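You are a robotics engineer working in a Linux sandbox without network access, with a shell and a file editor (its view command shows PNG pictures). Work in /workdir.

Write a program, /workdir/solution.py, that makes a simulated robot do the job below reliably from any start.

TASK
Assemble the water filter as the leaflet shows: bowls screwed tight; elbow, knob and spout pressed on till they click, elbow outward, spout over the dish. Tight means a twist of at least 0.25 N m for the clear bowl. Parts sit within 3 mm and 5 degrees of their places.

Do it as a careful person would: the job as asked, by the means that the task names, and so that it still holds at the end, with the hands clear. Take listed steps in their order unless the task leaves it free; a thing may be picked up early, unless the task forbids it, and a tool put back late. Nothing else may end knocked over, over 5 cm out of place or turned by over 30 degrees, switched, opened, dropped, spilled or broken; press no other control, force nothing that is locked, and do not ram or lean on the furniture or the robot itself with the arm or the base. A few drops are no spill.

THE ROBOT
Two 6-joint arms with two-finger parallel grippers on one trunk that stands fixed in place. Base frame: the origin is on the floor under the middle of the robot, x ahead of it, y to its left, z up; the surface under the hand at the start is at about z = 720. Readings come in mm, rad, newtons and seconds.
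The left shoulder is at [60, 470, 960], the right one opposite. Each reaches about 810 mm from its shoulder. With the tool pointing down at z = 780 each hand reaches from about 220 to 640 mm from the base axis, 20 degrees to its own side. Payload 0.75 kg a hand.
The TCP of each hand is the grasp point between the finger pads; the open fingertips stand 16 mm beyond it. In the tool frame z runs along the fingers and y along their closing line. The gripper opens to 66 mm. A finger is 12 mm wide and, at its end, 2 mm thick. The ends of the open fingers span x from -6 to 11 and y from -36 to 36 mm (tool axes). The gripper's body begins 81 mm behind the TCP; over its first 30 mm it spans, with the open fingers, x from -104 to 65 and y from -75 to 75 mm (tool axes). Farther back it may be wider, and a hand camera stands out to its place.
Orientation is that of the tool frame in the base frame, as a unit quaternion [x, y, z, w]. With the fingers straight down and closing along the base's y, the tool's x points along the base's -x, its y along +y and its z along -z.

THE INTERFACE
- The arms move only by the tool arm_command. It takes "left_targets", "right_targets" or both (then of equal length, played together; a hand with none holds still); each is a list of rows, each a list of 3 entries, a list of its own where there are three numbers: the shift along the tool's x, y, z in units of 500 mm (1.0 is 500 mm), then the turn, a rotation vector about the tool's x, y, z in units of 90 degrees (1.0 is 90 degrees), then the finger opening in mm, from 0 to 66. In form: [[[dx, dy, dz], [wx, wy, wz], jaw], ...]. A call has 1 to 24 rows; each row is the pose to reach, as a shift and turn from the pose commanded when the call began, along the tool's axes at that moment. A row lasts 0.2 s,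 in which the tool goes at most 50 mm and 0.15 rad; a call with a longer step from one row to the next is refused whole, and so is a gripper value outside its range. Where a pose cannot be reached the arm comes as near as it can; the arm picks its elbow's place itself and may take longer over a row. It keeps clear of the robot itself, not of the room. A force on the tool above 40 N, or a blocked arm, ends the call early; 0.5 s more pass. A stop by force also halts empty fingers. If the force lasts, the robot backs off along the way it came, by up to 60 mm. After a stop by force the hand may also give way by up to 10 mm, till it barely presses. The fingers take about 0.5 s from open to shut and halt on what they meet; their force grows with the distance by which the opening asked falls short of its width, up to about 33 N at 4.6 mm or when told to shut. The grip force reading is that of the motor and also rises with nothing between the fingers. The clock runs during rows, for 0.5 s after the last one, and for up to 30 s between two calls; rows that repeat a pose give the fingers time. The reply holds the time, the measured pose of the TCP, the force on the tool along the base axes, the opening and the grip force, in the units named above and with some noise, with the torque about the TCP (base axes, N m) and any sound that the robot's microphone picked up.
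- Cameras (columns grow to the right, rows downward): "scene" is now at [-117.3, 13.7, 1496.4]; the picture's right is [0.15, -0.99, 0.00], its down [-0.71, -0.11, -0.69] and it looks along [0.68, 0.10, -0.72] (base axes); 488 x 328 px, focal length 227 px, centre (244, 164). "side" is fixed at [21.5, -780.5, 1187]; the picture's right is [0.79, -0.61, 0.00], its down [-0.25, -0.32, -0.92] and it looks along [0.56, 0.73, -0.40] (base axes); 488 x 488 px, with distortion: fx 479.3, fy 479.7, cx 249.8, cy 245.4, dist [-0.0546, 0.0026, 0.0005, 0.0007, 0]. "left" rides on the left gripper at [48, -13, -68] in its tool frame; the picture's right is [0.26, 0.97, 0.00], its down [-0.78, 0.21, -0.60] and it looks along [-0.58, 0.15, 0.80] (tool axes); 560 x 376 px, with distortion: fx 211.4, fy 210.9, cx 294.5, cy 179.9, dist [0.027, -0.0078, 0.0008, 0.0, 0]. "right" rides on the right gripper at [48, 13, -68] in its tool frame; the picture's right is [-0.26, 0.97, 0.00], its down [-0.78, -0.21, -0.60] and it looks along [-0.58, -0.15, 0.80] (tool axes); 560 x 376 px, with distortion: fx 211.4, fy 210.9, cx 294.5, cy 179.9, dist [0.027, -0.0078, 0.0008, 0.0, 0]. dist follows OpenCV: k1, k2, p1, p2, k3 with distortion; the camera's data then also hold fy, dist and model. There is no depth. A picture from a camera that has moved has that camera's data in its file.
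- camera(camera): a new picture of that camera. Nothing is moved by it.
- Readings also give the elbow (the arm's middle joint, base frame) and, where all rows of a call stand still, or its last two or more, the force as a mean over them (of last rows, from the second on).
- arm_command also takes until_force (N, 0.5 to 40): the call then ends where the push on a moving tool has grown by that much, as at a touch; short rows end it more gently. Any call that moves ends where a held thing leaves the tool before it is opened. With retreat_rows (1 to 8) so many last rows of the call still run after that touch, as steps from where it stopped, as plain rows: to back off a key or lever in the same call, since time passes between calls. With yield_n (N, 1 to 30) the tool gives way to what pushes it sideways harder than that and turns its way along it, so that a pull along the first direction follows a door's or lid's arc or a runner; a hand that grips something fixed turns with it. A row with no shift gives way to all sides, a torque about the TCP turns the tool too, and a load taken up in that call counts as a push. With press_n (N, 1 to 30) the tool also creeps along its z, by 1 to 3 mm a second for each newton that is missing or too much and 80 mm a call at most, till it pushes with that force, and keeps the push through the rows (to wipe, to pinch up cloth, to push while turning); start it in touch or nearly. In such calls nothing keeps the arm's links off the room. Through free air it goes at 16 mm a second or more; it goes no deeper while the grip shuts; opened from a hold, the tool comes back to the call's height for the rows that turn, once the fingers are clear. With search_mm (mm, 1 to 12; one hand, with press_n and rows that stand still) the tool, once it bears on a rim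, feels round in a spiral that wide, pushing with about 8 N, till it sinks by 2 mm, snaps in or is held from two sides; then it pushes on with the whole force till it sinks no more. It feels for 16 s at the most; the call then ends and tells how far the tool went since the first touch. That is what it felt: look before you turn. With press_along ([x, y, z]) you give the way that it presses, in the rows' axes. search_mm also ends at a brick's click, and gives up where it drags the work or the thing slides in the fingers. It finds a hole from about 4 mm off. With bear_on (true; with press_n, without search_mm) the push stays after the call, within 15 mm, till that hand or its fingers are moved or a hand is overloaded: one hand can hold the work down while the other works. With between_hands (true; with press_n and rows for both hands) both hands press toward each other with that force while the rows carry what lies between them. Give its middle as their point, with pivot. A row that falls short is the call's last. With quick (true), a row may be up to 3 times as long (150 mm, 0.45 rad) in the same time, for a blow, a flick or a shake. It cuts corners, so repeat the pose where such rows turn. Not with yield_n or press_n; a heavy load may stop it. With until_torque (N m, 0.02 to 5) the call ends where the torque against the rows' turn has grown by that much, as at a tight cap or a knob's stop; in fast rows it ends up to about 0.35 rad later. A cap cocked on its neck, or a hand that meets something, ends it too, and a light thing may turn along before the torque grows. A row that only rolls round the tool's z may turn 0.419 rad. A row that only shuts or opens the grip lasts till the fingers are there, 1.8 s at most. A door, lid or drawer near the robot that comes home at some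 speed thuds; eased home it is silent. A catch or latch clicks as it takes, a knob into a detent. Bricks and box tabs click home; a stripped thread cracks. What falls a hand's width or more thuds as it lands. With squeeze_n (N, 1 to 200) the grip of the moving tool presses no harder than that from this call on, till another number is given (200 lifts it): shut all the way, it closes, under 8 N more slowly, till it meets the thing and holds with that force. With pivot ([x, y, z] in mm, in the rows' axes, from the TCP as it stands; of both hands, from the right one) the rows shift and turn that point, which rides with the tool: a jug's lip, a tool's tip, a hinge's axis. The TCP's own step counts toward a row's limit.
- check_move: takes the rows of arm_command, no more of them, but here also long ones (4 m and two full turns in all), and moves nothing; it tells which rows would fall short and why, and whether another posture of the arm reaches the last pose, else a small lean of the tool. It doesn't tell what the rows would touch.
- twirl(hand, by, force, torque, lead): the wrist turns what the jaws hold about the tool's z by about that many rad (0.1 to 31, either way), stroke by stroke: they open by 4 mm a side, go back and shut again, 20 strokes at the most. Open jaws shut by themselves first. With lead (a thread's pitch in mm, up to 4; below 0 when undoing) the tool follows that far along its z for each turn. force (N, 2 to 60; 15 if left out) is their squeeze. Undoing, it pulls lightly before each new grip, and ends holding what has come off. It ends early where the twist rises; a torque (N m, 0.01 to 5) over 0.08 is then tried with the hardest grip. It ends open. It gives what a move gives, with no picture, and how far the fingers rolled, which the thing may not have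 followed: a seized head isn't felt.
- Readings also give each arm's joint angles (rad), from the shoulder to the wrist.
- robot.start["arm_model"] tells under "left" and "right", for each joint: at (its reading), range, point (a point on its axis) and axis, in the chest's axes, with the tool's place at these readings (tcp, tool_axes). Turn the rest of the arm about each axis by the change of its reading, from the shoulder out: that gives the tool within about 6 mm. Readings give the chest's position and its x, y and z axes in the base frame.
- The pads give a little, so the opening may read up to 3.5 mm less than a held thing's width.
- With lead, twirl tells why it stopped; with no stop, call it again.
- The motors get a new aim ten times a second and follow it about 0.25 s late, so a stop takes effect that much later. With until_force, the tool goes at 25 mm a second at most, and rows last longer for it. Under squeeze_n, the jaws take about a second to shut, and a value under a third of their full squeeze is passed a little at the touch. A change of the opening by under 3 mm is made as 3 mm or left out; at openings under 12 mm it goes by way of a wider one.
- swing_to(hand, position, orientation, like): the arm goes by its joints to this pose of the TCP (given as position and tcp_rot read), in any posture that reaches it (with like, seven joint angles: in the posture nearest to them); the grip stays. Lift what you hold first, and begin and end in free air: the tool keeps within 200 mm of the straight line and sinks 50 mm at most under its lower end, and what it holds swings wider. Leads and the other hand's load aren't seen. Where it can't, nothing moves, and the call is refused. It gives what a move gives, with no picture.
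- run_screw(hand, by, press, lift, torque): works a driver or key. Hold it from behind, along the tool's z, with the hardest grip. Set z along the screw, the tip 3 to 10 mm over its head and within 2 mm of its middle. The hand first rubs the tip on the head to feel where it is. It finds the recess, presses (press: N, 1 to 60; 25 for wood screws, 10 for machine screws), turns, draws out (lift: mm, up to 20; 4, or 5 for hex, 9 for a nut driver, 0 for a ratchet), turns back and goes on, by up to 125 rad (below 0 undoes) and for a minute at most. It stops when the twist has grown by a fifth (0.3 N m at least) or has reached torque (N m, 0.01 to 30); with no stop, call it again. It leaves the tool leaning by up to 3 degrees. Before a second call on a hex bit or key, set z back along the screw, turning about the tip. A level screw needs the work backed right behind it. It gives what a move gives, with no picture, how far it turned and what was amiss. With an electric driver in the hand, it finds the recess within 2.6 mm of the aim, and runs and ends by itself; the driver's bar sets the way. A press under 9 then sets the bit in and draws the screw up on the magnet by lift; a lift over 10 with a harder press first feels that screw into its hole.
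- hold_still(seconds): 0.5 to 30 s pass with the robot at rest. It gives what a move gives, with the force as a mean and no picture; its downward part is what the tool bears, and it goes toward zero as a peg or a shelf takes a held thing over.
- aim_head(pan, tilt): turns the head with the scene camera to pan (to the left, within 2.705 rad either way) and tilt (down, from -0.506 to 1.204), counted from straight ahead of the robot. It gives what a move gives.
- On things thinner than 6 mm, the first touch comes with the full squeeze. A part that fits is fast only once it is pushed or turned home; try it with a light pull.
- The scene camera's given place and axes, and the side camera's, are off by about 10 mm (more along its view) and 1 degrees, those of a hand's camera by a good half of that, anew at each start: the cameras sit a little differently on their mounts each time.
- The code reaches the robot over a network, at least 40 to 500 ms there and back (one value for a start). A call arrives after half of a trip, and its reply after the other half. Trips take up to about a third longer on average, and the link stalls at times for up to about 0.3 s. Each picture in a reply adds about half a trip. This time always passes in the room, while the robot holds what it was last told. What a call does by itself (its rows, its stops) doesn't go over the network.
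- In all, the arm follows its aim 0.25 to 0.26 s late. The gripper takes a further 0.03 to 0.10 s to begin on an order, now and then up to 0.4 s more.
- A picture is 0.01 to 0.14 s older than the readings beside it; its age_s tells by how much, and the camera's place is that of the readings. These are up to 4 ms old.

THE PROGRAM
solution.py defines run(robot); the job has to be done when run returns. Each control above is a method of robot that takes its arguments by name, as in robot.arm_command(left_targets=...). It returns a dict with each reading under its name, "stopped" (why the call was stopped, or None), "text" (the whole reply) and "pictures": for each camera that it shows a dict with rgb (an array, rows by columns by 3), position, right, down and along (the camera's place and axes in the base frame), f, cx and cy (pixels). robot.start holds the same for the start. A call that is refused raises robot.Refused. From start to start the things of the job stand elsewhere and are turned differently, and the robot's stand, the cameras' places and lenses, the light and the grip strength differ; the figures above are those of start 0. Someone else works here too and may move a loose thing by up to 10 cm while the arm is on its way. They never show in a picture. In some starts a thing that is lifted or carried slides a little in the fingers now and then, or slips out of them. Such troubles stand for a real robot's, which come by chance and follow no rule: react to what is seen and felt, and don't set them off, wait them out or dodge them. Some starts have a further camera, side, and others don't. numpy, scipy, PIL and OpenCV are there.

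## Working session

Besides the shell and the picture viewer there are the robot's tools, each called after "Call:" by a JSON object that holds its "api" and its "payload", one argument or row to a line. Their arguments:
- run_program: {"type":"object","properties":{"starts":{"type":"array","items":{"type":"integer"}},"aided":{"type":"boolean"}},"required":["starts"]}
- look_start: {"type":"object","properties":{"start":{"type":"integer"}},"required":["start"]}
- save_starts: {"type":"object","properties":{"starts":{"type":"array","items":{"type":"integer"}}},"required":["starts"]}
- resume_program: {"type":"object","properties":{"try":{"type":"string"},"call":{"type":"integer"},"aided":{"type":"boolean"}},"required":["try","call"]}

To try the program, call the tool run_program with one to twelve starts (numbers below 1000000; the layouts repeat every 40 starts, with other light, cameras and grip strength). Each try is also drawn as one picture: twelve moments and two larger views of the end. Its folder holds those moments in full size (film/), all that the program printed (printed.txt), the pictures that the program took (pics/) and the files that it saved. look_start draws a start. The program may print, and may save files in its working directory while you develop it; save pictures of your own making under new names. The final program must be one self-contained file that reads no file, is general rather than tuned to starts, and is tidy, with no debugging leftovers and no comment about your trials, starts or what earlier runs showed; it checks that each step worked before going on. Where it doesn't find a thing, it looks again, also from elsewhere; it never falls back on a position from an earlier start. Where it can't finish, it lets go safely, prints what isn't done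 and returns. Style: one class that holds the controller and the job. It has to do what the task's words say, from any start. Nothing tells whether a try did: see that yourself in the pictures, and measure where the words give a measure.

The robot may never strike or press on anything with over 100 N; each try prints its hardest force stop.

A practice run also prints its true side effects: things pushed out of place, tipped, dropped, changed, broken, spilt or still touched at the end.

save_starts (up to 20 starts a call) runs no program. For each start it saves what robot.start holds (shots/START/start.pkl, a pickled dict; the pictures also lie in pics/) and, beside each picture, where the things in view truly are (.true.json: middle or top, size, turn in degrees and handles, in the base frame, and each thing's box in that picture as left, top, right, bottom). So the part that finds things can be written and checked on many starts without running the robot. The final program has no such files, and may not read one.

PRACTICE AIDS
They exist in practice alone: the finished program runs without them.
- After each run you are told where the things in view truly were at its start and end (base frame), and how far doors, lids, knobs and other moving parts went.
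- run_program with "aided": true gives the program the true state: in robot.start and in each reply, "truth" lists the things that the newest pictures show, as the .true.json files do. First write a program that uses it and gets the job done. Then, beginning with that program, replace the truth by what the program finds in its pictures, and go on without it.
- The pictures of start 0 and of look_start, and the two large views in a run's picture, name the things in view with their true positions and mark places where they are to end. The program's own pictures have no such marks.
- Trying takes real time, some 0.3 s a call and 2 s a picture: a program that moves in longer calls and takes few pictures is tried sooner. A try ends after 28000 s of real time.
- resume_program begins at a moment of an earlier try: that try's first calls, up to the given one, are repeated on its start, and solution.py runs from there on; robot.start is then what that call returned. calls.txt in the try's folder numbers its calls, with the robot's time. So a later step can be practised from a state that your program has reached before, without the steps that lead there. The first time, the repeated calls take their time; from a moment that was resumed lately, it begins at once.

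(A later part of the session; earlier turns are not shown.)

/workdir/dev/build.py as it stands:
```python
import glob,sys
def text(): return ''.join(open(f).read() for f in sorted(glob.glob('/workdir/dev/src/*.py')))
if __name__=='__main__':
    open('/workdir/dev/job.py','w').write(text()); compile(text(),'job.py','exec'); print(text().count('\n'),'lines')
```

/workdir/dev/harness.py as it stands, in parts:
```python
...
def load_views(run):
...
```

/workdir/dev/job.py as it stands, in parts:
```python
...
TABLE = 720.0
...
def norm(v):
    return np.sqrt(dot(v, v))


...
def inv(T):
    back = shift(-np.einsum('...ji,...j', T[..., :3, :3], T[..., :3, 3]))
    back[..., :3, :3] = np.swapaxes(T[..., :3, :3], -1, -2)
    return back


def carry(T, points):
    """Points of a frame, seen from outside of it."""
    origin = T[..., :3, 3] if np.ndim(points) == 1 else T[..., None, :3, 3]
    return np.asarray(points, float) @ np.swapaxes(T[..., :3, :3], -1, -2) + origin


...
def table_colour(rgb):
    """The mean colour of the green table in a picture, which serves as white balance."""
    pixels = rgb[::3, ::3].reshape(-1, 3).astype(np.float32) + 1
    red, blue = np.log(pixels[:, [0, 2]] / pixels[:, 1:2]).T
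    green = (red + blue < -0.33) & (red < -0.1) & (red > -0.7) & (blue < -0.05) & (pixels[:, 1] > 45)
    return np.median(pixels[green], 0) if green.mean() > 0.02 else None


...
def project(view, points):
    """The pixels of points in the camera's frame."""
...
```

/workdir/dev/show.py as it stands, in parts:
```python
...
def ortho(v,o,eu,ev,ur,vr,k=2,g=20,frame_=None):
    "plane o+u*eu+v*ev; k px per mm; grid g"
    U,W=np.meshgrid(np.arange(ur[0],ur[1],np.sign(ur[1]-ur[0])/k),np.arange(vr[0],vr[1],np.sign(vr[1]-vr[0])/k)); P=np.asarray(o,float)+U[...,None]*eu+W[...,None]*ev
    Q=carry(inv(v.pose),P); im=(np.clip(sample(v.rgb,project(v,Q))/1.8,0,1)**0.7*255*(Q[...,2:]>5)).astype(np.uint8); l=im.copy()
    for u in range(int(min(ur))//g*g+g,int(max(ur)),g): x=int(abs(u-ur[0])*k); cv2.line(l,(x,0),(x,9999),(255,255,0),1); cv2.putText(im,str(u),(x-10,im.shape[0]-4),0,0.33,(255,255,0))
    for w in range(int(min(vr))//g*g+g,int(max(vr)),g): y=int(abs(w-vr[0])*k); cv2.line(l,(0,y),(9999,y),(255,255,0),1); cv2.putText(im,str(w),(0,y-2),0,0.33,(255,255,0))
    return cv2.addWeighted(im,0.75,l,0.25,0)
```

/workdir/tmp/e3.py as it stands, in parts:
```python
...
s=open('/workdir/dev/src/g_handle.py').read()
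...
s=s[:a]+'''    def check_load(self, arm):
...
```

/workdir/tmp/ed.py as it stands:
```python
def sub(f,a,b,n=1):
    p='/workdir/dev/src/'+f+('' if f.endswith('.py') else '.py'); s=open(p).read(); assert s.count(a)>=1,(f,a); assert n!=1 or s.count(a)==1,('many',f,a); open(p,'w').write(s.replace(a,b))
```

```bash
cd /workdir && cat tmp/ed.py && cat tmp/wb.py && cat dev/harness.py && cat tmp/fall_stub.py && cat tmp/whole_stub.py && ls runs | tail -40 && df -h . | tail -1
```

```text
def sub(f,a,b,n=1):
    p='/workdir/dev/src/'+f+('' if f.endswith('.py') else '.py'); s=open(p).read(); assert s.count(a)>=1,(f,a); assert n!=1 or s.count(a)==1,('many',f,a); open(p,'w').write(s.replace(a,b))
import cv2,glob,numpy as np,re,sys
def old(rgb):
    pixels = rgb[::3, ::3].reshape(-1, 3).astype(np.float32) + 1
    red, blue = np.log(pixels[:, [0, 2]] / pixels[:, 1:2]).T
    green = (red + blue < -0.33) & (red < -0.1) & (red > -0.7) & (blue < -0.05) & (pixels[:, 1] > 45)
    return np.median(pixels[green], 0) if green.mean() > 0.02 else np.full(3,np.nan)
def new(rgb):
    pixels = cv2.blur(rgb, (3, 3)).reshape(-1, 3).astype(np.float32) + 1
    hues = np.log(pixels[:, ::2] / pixels[:, 1:2])
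    counts = cv2.GaussianBlur(np.histogram2d(*hues.T, 100, [(-1, 1)] * 2)[0], (0, 0), 1.5)
    pairs = counts[:-12, :-10] * counts[12:, 10:]
    hue = (np.array(np.unravel_index(pairs.argmax(), pairs.shape)) + 0.5) / 50 - 1
    sel=np.linalg.norm(hues - hue,axis=1) < 0.1
    return np.median(pixels[sel], 0),sel.mean()
if __name__=='__main__':
    seen={}
    for f in glob.glob('/workdir/shots/*/pics/*.png')+glob.glob('/workdir/runs/*/pics/000_*.png'):
        cam=re.search('(scene|left|right|side)',f.split('/')[-1]).group(1)
        if cam=='side': continue
        s=int(re.search(r'(?:shots/|start)(\d+)',f).group(1)); seen[s,cam]=f
    R=[]
    for (s,cam),f in sorted(seen.items()):
        rgb=cv2.imread(f)[...,::-1].copy(); o=old(rgb); n,share=new(rgb)
        R.append((s,cam,*np.log(n[::2]/n[1]),n[1],share,np.abs(np.log(o/n)).max()))
    print(len(R))
    for cam in ('scene','left','right'):
        A=np.array([r[2:] for r in R if r[1]==cam]); print(cam,np.nanpercentile(A,[0,5,50,95,100],axis=0).round(2).T.tolist())
    for r in R:
        if not r[-1]<0.05 or abs(r[2]+0.24)>0.14 or abs(r[3]+0.2)>0.16 or r[4]<75 or r[4]>165: print(r[:2],np.round(r[2:],2))
import pickle,time,os,sys,copy,traceback
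from show import *
import job
class Counted:
    def __init__(s,robot,n=0): s.r=robot; s.n=n; s.start=robot.start; s.Refused=robot.Refused; s.truth=robot.start.get('truth'); s.log=[]; s.pic=None; s.wait=0
    def __getattr__(s,name):
        f=getattr(s.r,name)
        def call(**kw):
            t=time.time(); r=f(**kw); s.n+=1; s.wait+=time.time()-t
            if r.get('truth'): s.truth=r['truth']
            if name=='camera': s.pic=r['pictures'][kw['camera']]
            else:
                o={k:(len(v) if k.endswith('targets') else np.round(v,2).tolist() if isinstance(v,(list,float)) else v) for k,v in kw.items()}
                with open('calls_dev.txt','a') as g: g.write(f"#{s.n} {name} {o} :: {r['text']}\n".replace('\n',' | ')+'\n')
            return r
        return call
def fmt(w):
    if isinstance(w,(float,np.floating)): return f'{w:.2f}'
    if isinstance(w,np.ndarray): return '['+' '.join(f'{x:.1f}' if abs(x)>=3 else f'{x:.2f}' for x in w.ravel())+']'
    return str(w)
class Dev(job.FilterAssembly):
    def __init__(s,robot,resume=None):
        s.t0=time.time()
        if not resume: super().__init__(Counted(robot))
        else:
            s.robot=Counted(robot)
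            st=pickle.load(open(f'/workdir/runs/{resume[0]}/state{resume[1]}.pkl','rb')); s.__dict__.update(st); s.robot.n=resume[1]
    def note(s,*words,view=None,fits=(),loud=False,extra={}):
        if view is not None and hasattr(view,'arm'):
            with open('notes.pkl','ab') as f: pickle.dump(dict(**extra,n=s.robot.n,words=words,arm=view.arm.name,mount=view.arm.mount,pose=view.pose,tool=view.tool,width=view.width,table=s.tables[view.arm.name],fit=fits[0].pose if fits else None,base=s.base,things=[(t.name,t.pose) for t in s.things],truth=view.truth,png=cv2.imencode('.png',view.raw['rgb'])[1],cam={k:v for k,v in view.raw.items() if k!='rgb'}),f)
        line=f'#{s.robot.n} '+' '.join(fmt(w) for w in words)
        with open('log.txt','a') as f: f.write(line+'\n')
        if loud: print(line)
        if view is not None:
            os.makedirs('ov',exist_ok=True); im=draw(view,fits,2)
            cv2.imwrite(f"ov/{s.robot.n:04d}_{words[0].split()[0]}.jpg",(im[::-1,::-1] if hasattr(view,'arm') else im)[...,::-1],[1,92])
    def follow(s,arm,path,*a,**k):
        q0,aim0,tr0=s.joints(arm),arm.aim.copy(),arm.trend.copy(); r=super().follow(arm,path,*a,**k)
        with open('servo.pkl','ab') as f: pickle.dump(dict(n=s.robot.n,arm=arm.name,q0=q0,goal=path[-1],q1=s.joints(arm),aim0=aim0,aim1=arm.aim,tr0=tr0,tr1=arm.trend,k=k,stop=r,adrift=arm.adrift,F=s.reading(arm,'wrist_force')),f)
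        return r
    def persist(s,attempt,*a):
        super().persist(attempt,*a)
        if attempt.__name__=='fit_part': s.note('truth',rel(s,[a[0]]))
        if attempt.__name__!='clear_early': s.checkpoint(attempt.__name__+' '+(a[0] if a else ''))
    def look(s,c):
        v=super().look(c); v.raw=s.robot.pic; v.truth=s.robot.truth; return v
    def say(s,*w,**k): s.note(*w,loud=True,**k)
    def checkpoint(s,tag=''):
        pickle.dump({k:v for k,v in s.__dict__.items() if k not in('robot','t0','reply') and not callable(v)}|dict(reply={k:v for k,v in s.reply.items() if k!='pictures'}),open(f'state{s.robot.n}.pkl','wb')); s.note('checkpoint',tag)
    def keep(s,view,tag=''):
        "save a view for offline work"
        d=NS(picture=view.raw,table=s.tables[view.arm.name if hasattr(view,'arm') else 'scene'],pose=view.pose,tag=tag,n=s.robot.n,truth=view.truth,base=s.base,
             **(dict(arm=view.arm.name,mount=view.arm.mount,q=view.q,width=view.width) if hasattr(view,'arm') else {}))
        with open('views.pkl','ab') as f: pickle.dump(d,f)
    def true(s,name):
        return [t for t in s.robot.start['truth'] if name in t['name']]
    def done(s): print(f'calls {s.robot.n} real {time.time()-s.t0:.0f}s cpu {time.process_time():.0f}s sim {s.reply["clock"]} mem {__import__("resource").getrusage(0).ru_maxrss//1000}')
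def load_views(run):
    out=[]
    with open(f'/workdir/runs/{run}/views.pkl','rb') as f:
        while True:
            try: d=pickle.load(f)
            except EOFError: return out
            V=make_view(d.picture,d.table); V.__dict__.update({k:v for k,v in d.__dict__.items() if k!='picture'}); V.raw=d.picture['rgb']
            if hasattr(d,'mount'): mask_fingers(V,d.mount,d.width)
            out.append(V)
NAMEMAP={'red seal ring':'ring','sediment candle':'sediment','carbon candle':'carbon','ceramic candle':'ceramic','drip dish':'dish','drip grid':'grid','clear bowl':'bowl','blue inlet elbow':'elbow','green knob':'knob','chrome spout':'spout'}
def resume(robot,run,n):
    J=Dev(robot,(run,n)); J.reply=robot.start
    for t in J.things:
        t.kind=KINDS[t.name]
        for k,v in dict(fast=False,pressed=False,in_doubt=False,tried=[]).items(): t.__dict__.setdefault(k,v)
        if t.seat is not None: t.seat=min((s for n,s in STEPS if n==t.name),key=lambda s:norm((s-t.seat).ravel()))
    return J
def state(J,a,tag=''):
    r=J.reply; J.say(tag,'tcp',J.tool(a)[:3,3]-J.base[:3,3],*(['load',untwist(inv(J.base@a.load.thing.seat)@J.tool(a)@a.load.pose)*[1,1,1,57,57,57]] if a.load else []),'F',J.reading(a,'wrist_force'),'M',J.reading(a,'moment'),'w',J.reading(a,'width'),J.reading(a,'grasp_force'),
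        ' | '.join(l for l in r['text'].split('\n') if not l.startswith(('left','right','chest','head','clock','stops so'))))
def rel(J,names):
    "truth of the things in the newest picture, relative to the base's origin"
    b=[t for t in J.robot.truth if 'base' in t['name']]
    if not b: return 'no base'
    b=b[0]; B=shift([*b['centre'][:2],720])@spin(2,np.radians(b['yaw']+90))
    return f"base {b['centre'][:2]} {b['yaw']} "+' '.join(f"{t['name'].split()[-1]}{carry(inv(B),np.array(t['centre'])).round().astype(int).tolist()} y{t['yaw']:.0f} t{t['tilt']}" for t in J.robot.truth if any(n in t['name'] for n in names) and norm(carry(inv(B),np.array(t['centre']))[:1])<45 and abs(carry(inv(B),np.array(t['centre']))[1])<230)
def guarded(f):
    def run(robot):
        try: f(robot)
        except Exception as e:
            tb=traceback.extract_tb(e.__traceback__); print('EXC',repr(e)[:200],' < '.join(f'{t.name}:{t.lineno}' for t in tb[::-1][:6]))
    return run

def whole(J,first=0,last=99):
    try:
        if not J.things:
            J.persist(J.prepare); J.checkpoint('surveyed')
            for t in J.things:
                if t.name in MOVABLE: J.persist(J.clear_early,t)
            J.checkpoint('cleared')
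        for k,(name,seat) in list(enumerate(STEPS))[first:last]:
            J.persist(J.fit_part,name,seat); J.note('truth',rel(J,[name])); J.checkpoint(f'step {k+1}')
    except Trouble as e: print('GAVE UP',e)
    finally: J.done()
    J.withdraw()
import sys; sys.path.insert(0,'/workdir/dev')
from harness import *
FULL=dict(knob='green knob',dish='drip dish',grid='drip grid')
class Jaw:
    def __init__(s,a,b,k): s.a,s.b,s.k=a,b,k
    def __float__(s): s.k-=1; return float(s.a if s.k>=0 else s.b)
class Dropper(Dev):
    def hover(s,move):
        arm,kind=move.arm,move.thing.kind
        place=s.base@move.seat if move.stopover is None else move.stopover
        place=frame(place[:3,3],place[:3,2],(move.put@arm.load.pose)[:3,0])
        path=s.route(arm,s.solve(arm,shift(kind.rise*Z)@place@inv(arm.load.pose)))
        k=int(s.random.uniform(0.15,0.75)*len(path)); path=path[:k+4]
        T=s.tool(arm,path); rows=int(norm(np.diff(T[:,:3,3],axis=0)).sum()/30)
        s.height=bottom(kind.room,T[k]@arm.load.pose)-TABLE
        a=arm.jaw; arm.jaw=Jaw(a,min(move.width+2,66),max(rows-1,1))
        try: s.follow(arm,path,30)
        finally: arm.jaw=min(move.width+2,66)
        s.set_jaw(arm,arm.jaw,3)
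        raise Trouble('forced drop')
@guarded
def run(robot):
    J=Dropper(robot); J.persist(J.prepare); J.checkpoint('surveyed')
    for name in ('knob','dish','grid'):
        t=J.named(name)[0]; seat=dict(STEPS)[name]; out=[]
        for i in range(4):
            try:
                m=J.next_move([t],seat)
                if not m: out.append('noplan'); break
                J.height=-1; J.carry_out(m)
            except Trouble as e:
                J.free_hands(); J.look(None)
                tr=[x for x in J.robot.truth if x['name']==FULL[name]]
                out.append(f"h{J.height:.0f}"+('' if 'forced' in str(e) else f'({e})')+(f" z{tr[0]['centre'][2]:.0f} t{tr[0]['tilt']}" if tr else ' unseen'))
                if tr and tr[0]['tilt']>12:
                    place=np.array(tr[0]['centre'],float)
                    for v in J.views_of(np.r_[place[:2],TABLE+20],4,50,(200,280)): J.keep(v,name)
                    J.checkpoint('flipped '+name); t.in_doubt=False; break
                J.recover([])
                if t.pose is None: out.append('lost'); break
                if t.seat is not None: out.append('seat'); break
        print(name,' | '.join(out))
    J.done()
import sys; sys.path.insert(0,'/workdir/dev')
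from harness import *
@guarded
def run(robot):
    J=Dev(robot); J.assemble(); J.done()
057_start303
057_start304
057_start305
057_start306
057_start307
057_start308
057_start309
058_start290
058_start291
058_start292
058_start293
058_start294
058_start295
058_start296
058_start300
058_start302
058_start307
059_start310
059_start311
059_start312
059_start313
059_start314
059_start315
059_start316
059_start317
059_start318
059_start319
060_start317
061_start317
062_start315
063_start240
063_start243
063_start245
063_start248
063_start251
063_start253
063_start256
063_start259
063_start264
063_start275
/dev/vda        252G  6.6G   75G   9% /
```

```bash
cd /workdir/tmp && cat > e12.py <<'EOF'
from ed import sub
sub('b_vis','''    """The mean colour of the green table in a picture, which serves as white balance."""
    pixels = rgb[::3, ::3].reshape(-1, 3).astype(np.float32) + 1
    red, blue = np.log(pixels[:, [0, 2]] / pixels[:, 1:2]).T
    green = (red + blue < -0.33) & (red < -0.1) & (red > -0.7) & (blue < -0.05) & (pixels[:, 1] > 45)
    return np.median(pixels[green], 0) if green.mean() > 0.02 else None
''','''    """The colour of the green table, which serves as white balance. Under any cast, its hue lies a set way from that of grey."""
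    pixels = cv2.blur(np.ascontiguousarray(rgb), (3, 3)).reshape(-1, 3).astype(np.float32) + 1
    hues = np.log(pixels[:, ::2] / pixels[:, 1:2])
    counts = cv2.GaussianBlur(np.histogram2d(*hues.T, 100, [(-1, 1)] * 2)[0], (0, 0), 1.5)
    pairs = counts[:-12, :-10] * counts[12:, 10:]
    hue = (np.array(np.unravel_index(pairs.argmax(), pairs.shape)) + 0.5) / 50 - 1
    return np.median(pixels[norm(hues - hue) < 0.1], 0)
''')
EOF
python3 e12.py && cd .. && python3 dev/build.py; cat dev/show.py; cat tmp/mos.py; cat tmp/pp.py; for k in 240 243 245 248 251 253 256 264 275; do echo == $k; cat runs/063_start$k/printed.txt | head -5; grep -a flipped runs/063_start$k/log.txt; done
```

```text
2108 lines
from job import *
from sheet import sheet
np.set_printoptions(precision=2,suppress=True,linewidth=220)
def draw(V,fits=(),scale=2,box=None,k=0,mask=False):
    "fits: fit results (k = index of this view in the fit) or (form, pose)"
    rgb=V.rgb*110
    if mask: rgb=rgb+(V.free==0)[...,None]*np.array([60,0,0])
    im=cv2.resize(np.clip(rgb,0,255).astype(np.uint8),None,fx=scale,fy=scale,interpolation=cv2.INTER_CUBIC); allp=[]
    for F in fits:
        if isinstance(F,tuple): T=inv(V.pose)@F[1]; E=find_edges(V,F[0],T,2)
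        else: T=inv(V.pose)@F.pose; E=F.edges[k]
        if not len(E.points): continue
        uv=project(V,carry(T,E.points)); r=dot(E.normal,E.at-uv); allp.append(uv)
        for p,w,e in zip(uv,E.weight,r):
            cv2.circle(im,tuple(((p+0.5)*scale*16-8).astype(int)),8 if scale<3 else 16,(255,255,0) if w>0 and abs(e)<1.2 else (255,0,255),-1,cv2.LINE_AA,4)
    if box is not None:
        if len(box)==2: c=(allp[0].min(0)+allp[0].max(0))/2 if allp else V.centre; box=(c[0]-box[0]/2,c[1]-box[1]/2,*box)
        x,y,w,h=box; x=int(np.clip(x,0,V.rgb.shape[1]-w)); y=int(np.clip(y,0,V.rgb.shape[0]-h)); im=im[int(y*scale):int((y+h)*scale),int(x*scale):int((x+w)*scale)]
    return im
def ortho(v,o,eu,ev,ur,vr,k=2,g=20,frame_=None):
    "plane o+u*eu+v*ev; k px per mm; grid g"
    U,W=np.meshgrid(np.arange(ur[0],ur[1],np.sign(ur[1]-ur[0])/k),np.arange(vr[0],vr[1],np.sign(vr[1]-vr[0])/k)); P=np.asarray(o,float)+U[...,None]*eu+W[...,None]*ev
    Q=carry(inv(v.pose),P); im=(np.clip(sample(v.rgb,project(v,Q))/1.8,0,1)**0.7*255*(Q[...,2:]>5)).astype(np.uint8); l=im.copy()
    for u in range(int(min(ur))//g*g+g,int(max(ur)),g): x=int(abs(u-ur[0])*k); cv2.line(l,(x,0),(x,9999),(255,255,0),1); cv2.putText(im,str(u),(x-10,im.shape[0]-4),0,0.33,(255,255,0))
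    for w in range(int(min(vr))//g*g+g,int(max(vr)),g): y=int(abs(w-vr[0])*k); cv2.line(l,(0,y),(9999,y),(255,255,0),1); cv2.putText(im,str(w),(0,y-2),0,0.33,(255,255,0))
    return cv2.addWeighted(im,0.75,l,0.25,0)
import cv2,glob,sys,numpy as np
# mos.py scale cols run:num_tag ...
sc,cols=float(sys.argv[1]),int(sys.argv[2]); ims=[]
for a in sys.argv[3:]:
    run,sel=a.split(':')
    for s in sel.split(','):
        n,_,tag=s.partition('_'); f=sorted(glob.glob(f'/workdir/runs/{run}/ov/{int(n):04d}_{tag}*'))[-1]
        im=cv2.resize(cv2.imread(f),None,fx=sc,fy=sc,interpolation=cv2.INTER_AREA); cv2.putText(im,run[9:]+' '+f.split('/')[-1][:-4],(4,16),0,.55,(0,255,255),1); ims.append(im)
while len(ims)%cols: ims.append(0*ims[0])
cv2.imwrite('/workdir/tmp/s.png',np.vstack([np.hstack(ims[i:i+cols]) for i in range(0,len(ims),cols)]))
import cv2,glob,sys,numpy as np,re
# pp.py RUN scale cols list | first-last call : sheet of the program's own pictures, by call number
run,sc,cols=sys.argv[1],float(sys.argv[2]),int(sys.argv[3])
calls=[l.split() for l in open(f'/workdir/runs/{run}/calls.txt')]
cams=[(int(c[0]),c[1]) for c in calls if c[3]=='camera']
F=sorted((f for f in glob.glob(f'/workdir/runs/{run}/pics/*.png') if not f.split('/')[-1].startswith('000')),key=lambda f:int(f.split('/')[-1].split('_')[0]))
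assert len(F)==len(cams),(len(F),len(cams))
want=set()
for s in sys.argv[4].split(','):
    a,_,b=s.partition('-'); want|=set(range(int(a),int(b or a)+1))
ims=[]
for (n,t),f in zip(cams,F):
    if n in want:
        im=cv2.imread(f)[::-1,::-1]
        if len(sys.argv)>5: x0,y0,x1,y1=map(int,sys.argv[5].split(',')); im=im[y0:y1,x0:x1]
        im=cv2.resize(im,None,fx=sc,fy=sc,interpolation=cv2.INTER_AREA if sc<1 else cv2.INTER_CUBIC); cv2.putText(im,f'#{n} {t}s {f.split("/")[-1][:-4]}',(4,14),0,.45,(0,255,255),1); ims.append(im)
while len(ims)%cols: ims.append(0*ims[0])
cv2.imwrite('/workdir/tmp/s.png',np.vstack([np.hstack(ims[i:i+cols]) for i in range(0,len(ims),cols)]))
== 240
knob h122 z730 t0 | h140 z731 t180
dish h112 z732 t0 | h96 z732 t0 | h107 z738 t13
grid h127 z727 t0 | h135 z733 t16
calls 314 real 333s cpu 26s sim 557.2 mem 289
#156 checkpoint flipped knob
#256 checkpoint flipped dish
#314 checkpoint flipped grid
== 243
knob h161 z733 t88
dish h93 z732 t0 | h116 z732 t0 | h105 z732 t0 | h125 z732 t0
grid h145 z758 t24
calls 275 real 270s cpu 24s sim 402.3 mem 294
#118 checkpoint flipped knob
#275 checkpoint flipped grid
== 245
knob h116 z730 t0 | h96 z758 t0 | h128 z730 t0 | noplan
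dish h69 z732 t0 | h73 z732 t0 | h101 z732 t0 | h115 z732 t0
grid h107 z727 t0 | h147 z727 t0 | h213 z727 t0 | h130 z727 t0
calls 452 real 422s cpu 33s sim 747.6 mem 294
== 248
knob h140 z731 t180
dish h104 z738 t13
grid h165 z727 t0 | h94 z727 t0 | h126 z768 t0 | h97 z738 t180
calls 274 real 275s cpu 26s sim 420.7 mem 293
#119 checkpoint flipped knob
#146 checkpoint flipped dish
#274 checkpoint flipped grid
== 251
knob h152 z733 t88
dish h110 z748 t90
grid h107 z727 t0 | h83 z727 t0 | h114 z727 t180
calls 276 real 258s cpu 24s sim 378.0 mem 312
#158 checkpoint flipped knob
#181 checkpoint flipped dish
#276 checkpoint flipped grid
== 253
knob h-1(the knob is not where it was) z730 t0 | h130 z733 t89
dish h122 z732 t0 | h128 z732 t0 | h127 z736 t9 | h134 z732 t0
grid h130 z727 t180
calls 312 real 327s cpu 26s sim 555.3 mem 291
#148 checkpoint flipped knob
#312 checkpoint flipped grid
== 256
knob h185 z731 t180
dish h112 z732 t0 | h136 z732 t0 | h114 z732 t0 | h99 z732 t0
grid h113 z739 t1 | h-1(the grid is not where it was) z739 t1 | noplan
calls 323 real 364s cpu 32s sim 636.3 mem 295
#115 checkpoint flipped knob
== 264
knob h203 z733 t88
dish h94 z732 t0 | h84 z743 t0 | h105 z743 t0 | h38 z743 t0
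grid h84 z727 t0 | h114 z729 t5 | lost
calls 436 real 372s cpu 30s sim 638.5 mem 294
#114 checkpoint flipped knob
== 275
knob h189 z733 t88
dish h98 z732 t0 | h130 z732 t0 | h128 z732 t0 | h145 z732 t0
grid h65 z727 t0 | h131 z738 t0 | h-1(the grid is not where it was) z738 t0 | noplan
calls 341 real 342s cpu 32s sim 570.8 mem 292
#114 checkpoint flipped knob
```

```bash
cd /workdir && cat > tmp/fv.py <<'EOF'
import sys; sys.path.insert(0,'/workdir/dev')
from harness import *
FULL=dict(knob='green knob',dish='drip dish',grid='drip grid')
ims=[]
for a in sys.argv[1:]:
    k,name=a.split(':')
    V=[v for v in load_views(f'063_start{k}') if v.tag==name]
    for v in V:
        tr=[x for x in v.truth if x['name']==FULL[name]]
        if not tr: 
            ims.append(np.zeros((300,300,3),np.uint8)); continue
        c=np.array(tr[0]['centre'],float); p=project(v,carry(inv(v.pose),c)); r=30 if name=='knob' else 50
        im=cv2.getRectSubPix(v.raw,(2*r,2*r),tuple(map(float,p)))[::-1,::-1]
        im=cv2.resize(im,(300,300),interpolation=cv2.INTER_CUBIC); cv2.putText(im,a,(4,14),0,.5,(255,255,0)); ims.append(im)
    print(a,tr)
cv2.imwrite('/workdir/tmp/s.png',np.vstack([np.hstack(ims[i:i+4]) for i in range(0,len(ims),4)])[...,::-1])
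EOF
python3 tmp/fv.py 243:knob 251:knob 240:knob 248:knob
```

```text
243:knob [{'name': 'green knob', 'centre': [513.0, 39.0, 733.0], 'size': [28.0, 28.0, 21.0], 'yaw': 14.0, 'tilt': 88, 'foot_top_z': [715.0, 752.0]}]
251:knob [{'name': 'green knob', 'centre': [542.0, -131.0, 733.0], 'size': [28.0, 28.0, 21.0], 'yaw': -47.0, 'tilt': 88, 'foot_top_z': [715.0, 752.0]}]
240:knob [{'name': 'green knob', 'centre': [685.0, -5.0, 731.0], 'size': [28.0, 28.0, 21.0], 'yaw': -72.0, 'tilt': 180, 'foot_top_z': [720.0, 741.0]}]
248:knob [{'name': 'green knob', 'centre': [483.0, -335.0, 731.0], 'size': [28.0, 28.0, 21.0], 'yaw': 62.0, 'tilt': 180, 'foot_top_z': [720.0, 741.0]}]
```

View /workdir/tmp/s.png

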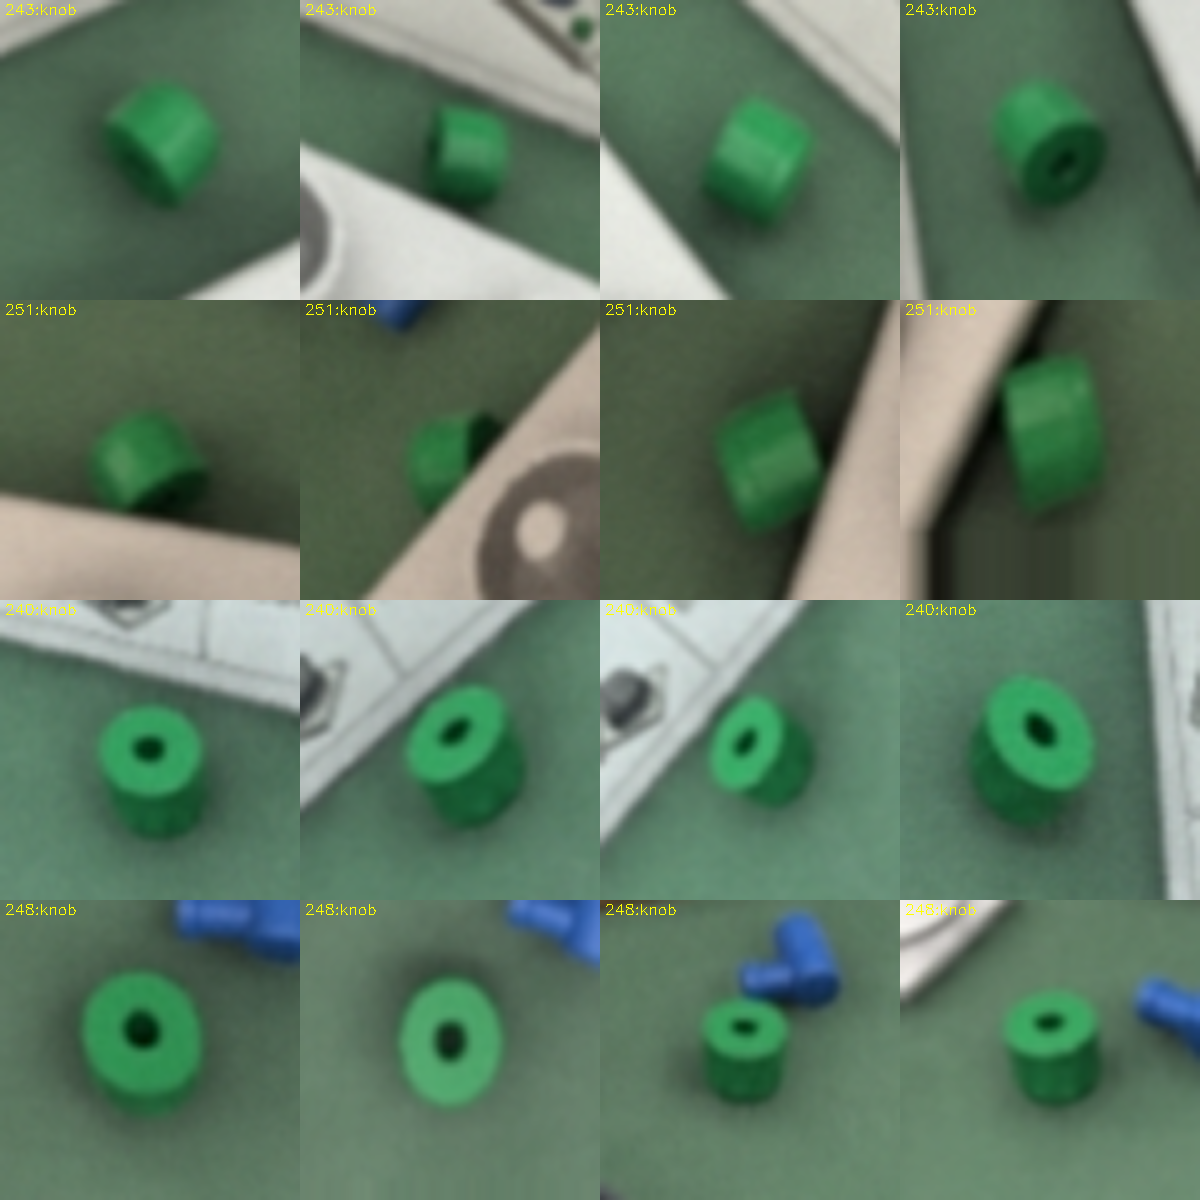

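```bash
cd /workdir && python3 tmp/fv.py 251:grid 253:grid 240:grid 251:dish 248:dish && python3 -c "
import cv2; a=cv2.imread('tmp/s.png'); cv2.imwrite('tmp/s.png',cv2.resize(a,None,fx=.8,fy=.8,interpolation=cv2.INTER_AREA))"
```

```text
251:grid [{'name': 'drip grid', 'centre': [599.0, -227.0, 727.0], 'size': [56.0, 56.0, 14.0], 'yaw': 151.0, 'tilt': 180, 'foot_top_z': [720.0, 734.0]}]
253:grid [{'name': 'drip grid', 'centre': [286.0, -181.0, 727.0], 'size': [56.0, 56.0, 14.0], 'yaw': 36.0, 'tilt': 180, 'foot_top_z': [720.0, 734.0]}]
240:grid [{'name': 'drip grid', 'centre': [484.0, -222.0, 733.0], 'size': [56.0, 56.0, 14.0], 'yaw': -35.0, 'tilt': 16, 'foot_top_z': [717.0, 749.0]}]
251:dish [{'name': 'drip dish', 'centre': [556.0, -172.0, 748.0], 'size': [56.0, 56.0, 24.0], 'yaw': 129.0, 'tilt': 90, 'foot_top_z': [711.0, 785.0]}]
248:dish [{'name': 'drip dish', 'centre': [586.0, -254.0, 738.0], 'size': [56.0, 56.0, 24.0], 'yaw': 178.0, 'tilt': 13, 'foot_top_z': [720.0, 756.0]}]
```

View /workdir/tmp/s.png

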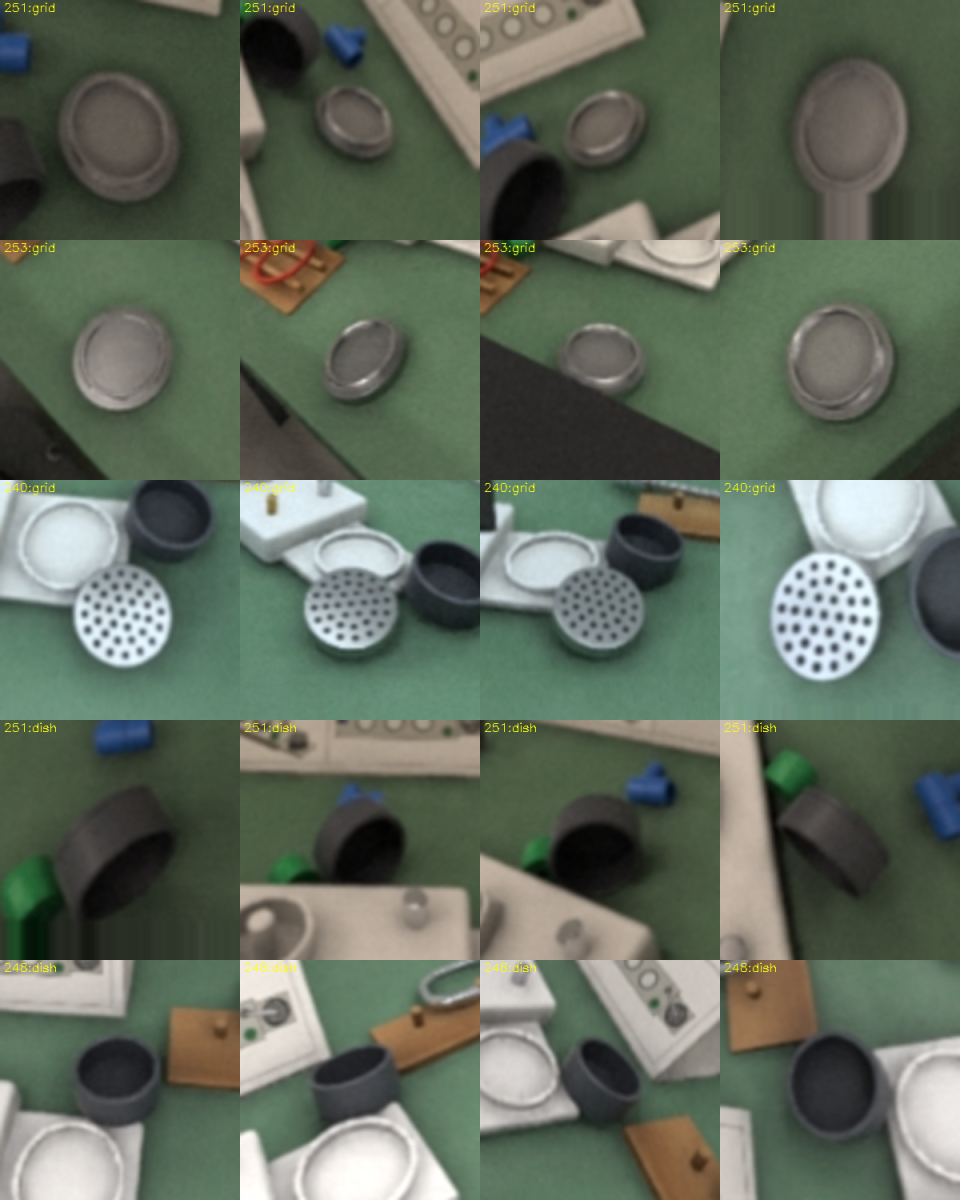

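```bash
cd /workdir && ls runs | cut -d_ -f1 | uniq -c | tr '\n' ' '; echo; for r in runs/0{39,41,46,48,52,55,56,57,58,59}_*; do [ -f $r/printed.txt ] || continue; m=$(grep -a -h -i "slip\|Mishap" $r/printed.txt $r/log.txt 2>/dev/null | sed 's/Mishap: //; s/trouble //; s/^#[0-9]* //; s/\.$//' | sort | uniq | cut -c1-60 | tr '\n' ';'); echo "${r#runs/} $m"; done | awk 'NF>1' | cut -c1-220
```

```text
      1 004       1 005       3 006       1 007       3 008       4 009       1 010       2 011       1 012       1 013       1 014       1 015       1 016       1 017       1 018       1 019       1 020       1 021       1 022       6 023      12 024       4 025       4 026       1 027       1 028       6 029      10 054      10 056      10 057      10 058      10 059       1 060       1 061       1 062      10 063 
056_start191 the elbow is not where it was;
056_start195 the knob does not go into its seat;
056_start285 the load has slipped out of the fingers;the spout does not show where it should in the fingers;
057_start300 no hand can bring the spout to its seat;the fingers missed the spout;the knob is not where it was;the spout is not where it was;
057_start302 stopped in row 5 (left hand): the force on the tool passed i;the load has slipped out of the fingers;
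057_start305 the bowl does not show where it should in the fingers;the knob is not where it was;
057_start307 the bowl is not where it was;
057_start308 the load has slipped out of the fingers;
057_start309 the knob is not where it was;
058_start290 the bowl is not where it was;the ceramic does not go into its seat;the load has slipped out of the fingers;the spout does not go into its seat;
058_start292 the spout does not go into its seat;
058_start293 the dish is not where it was;
058_start302 the spout is not where it was;there is no free way for the arm;
059_start310 the bowl is not where it was;the spout does not go into its seat;
059_start313 the load has slipped out of the fingers;
059_start314 the elbow is not where it was;the ring does not show where it should in the fingers;
059_start315 the elbow is not where it was;the fingers missed the knob;the knob does not go into its seat;the knob is not where it was;the load has slipped out of the fingers;
059_start316 the elbow has swung in the fingers;
059_start317 the ceramic is not where it was;the ceramic is nowhere to be seen;the load has slipped out of the fingers;
059_start318 the bowl is not where it was;the knob has swung in the fingers;
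```

```bash
cd /workdir && cat > tmp/fg.py <<'EOF'
import sys; sys.path.insert(0,'/workdir/dev')
from harness import *
ims=[]
for k,z in ((251,14),(253,14)):
    V=[v for v in load_views(f'063_start{k}') if v.tag=='grid']
    c=np.array([x for v in V for x in v.truth if x['name']=='drip grid'][0]['centre'],float)
    for v in V:
        ims.append(ortho(v,np.r_[c[:2],TABLE+z],X,Y,(-36,36),(-36,36),4,8))
V=[v for v in load_views(f'063_start240') if v.tag=='grid']
c=np.array([x for v in V for x in v.truth if x['name']=='drip grid'][0]['centre'],float)
for v in V: ims.append(ortho(v,np.r_[c[:2],c[2]+7],X,Y,(-36,36),(-36,36),4,8))
cv2.imwrite('/workdir/tmp/s.png',np.vstack([np.hstack(ims[i:i+4]) for i in range(0,len(ims),4)])[...,::-1])
EOF
python3 tmp/fg.py
```

```text
(no output)
```

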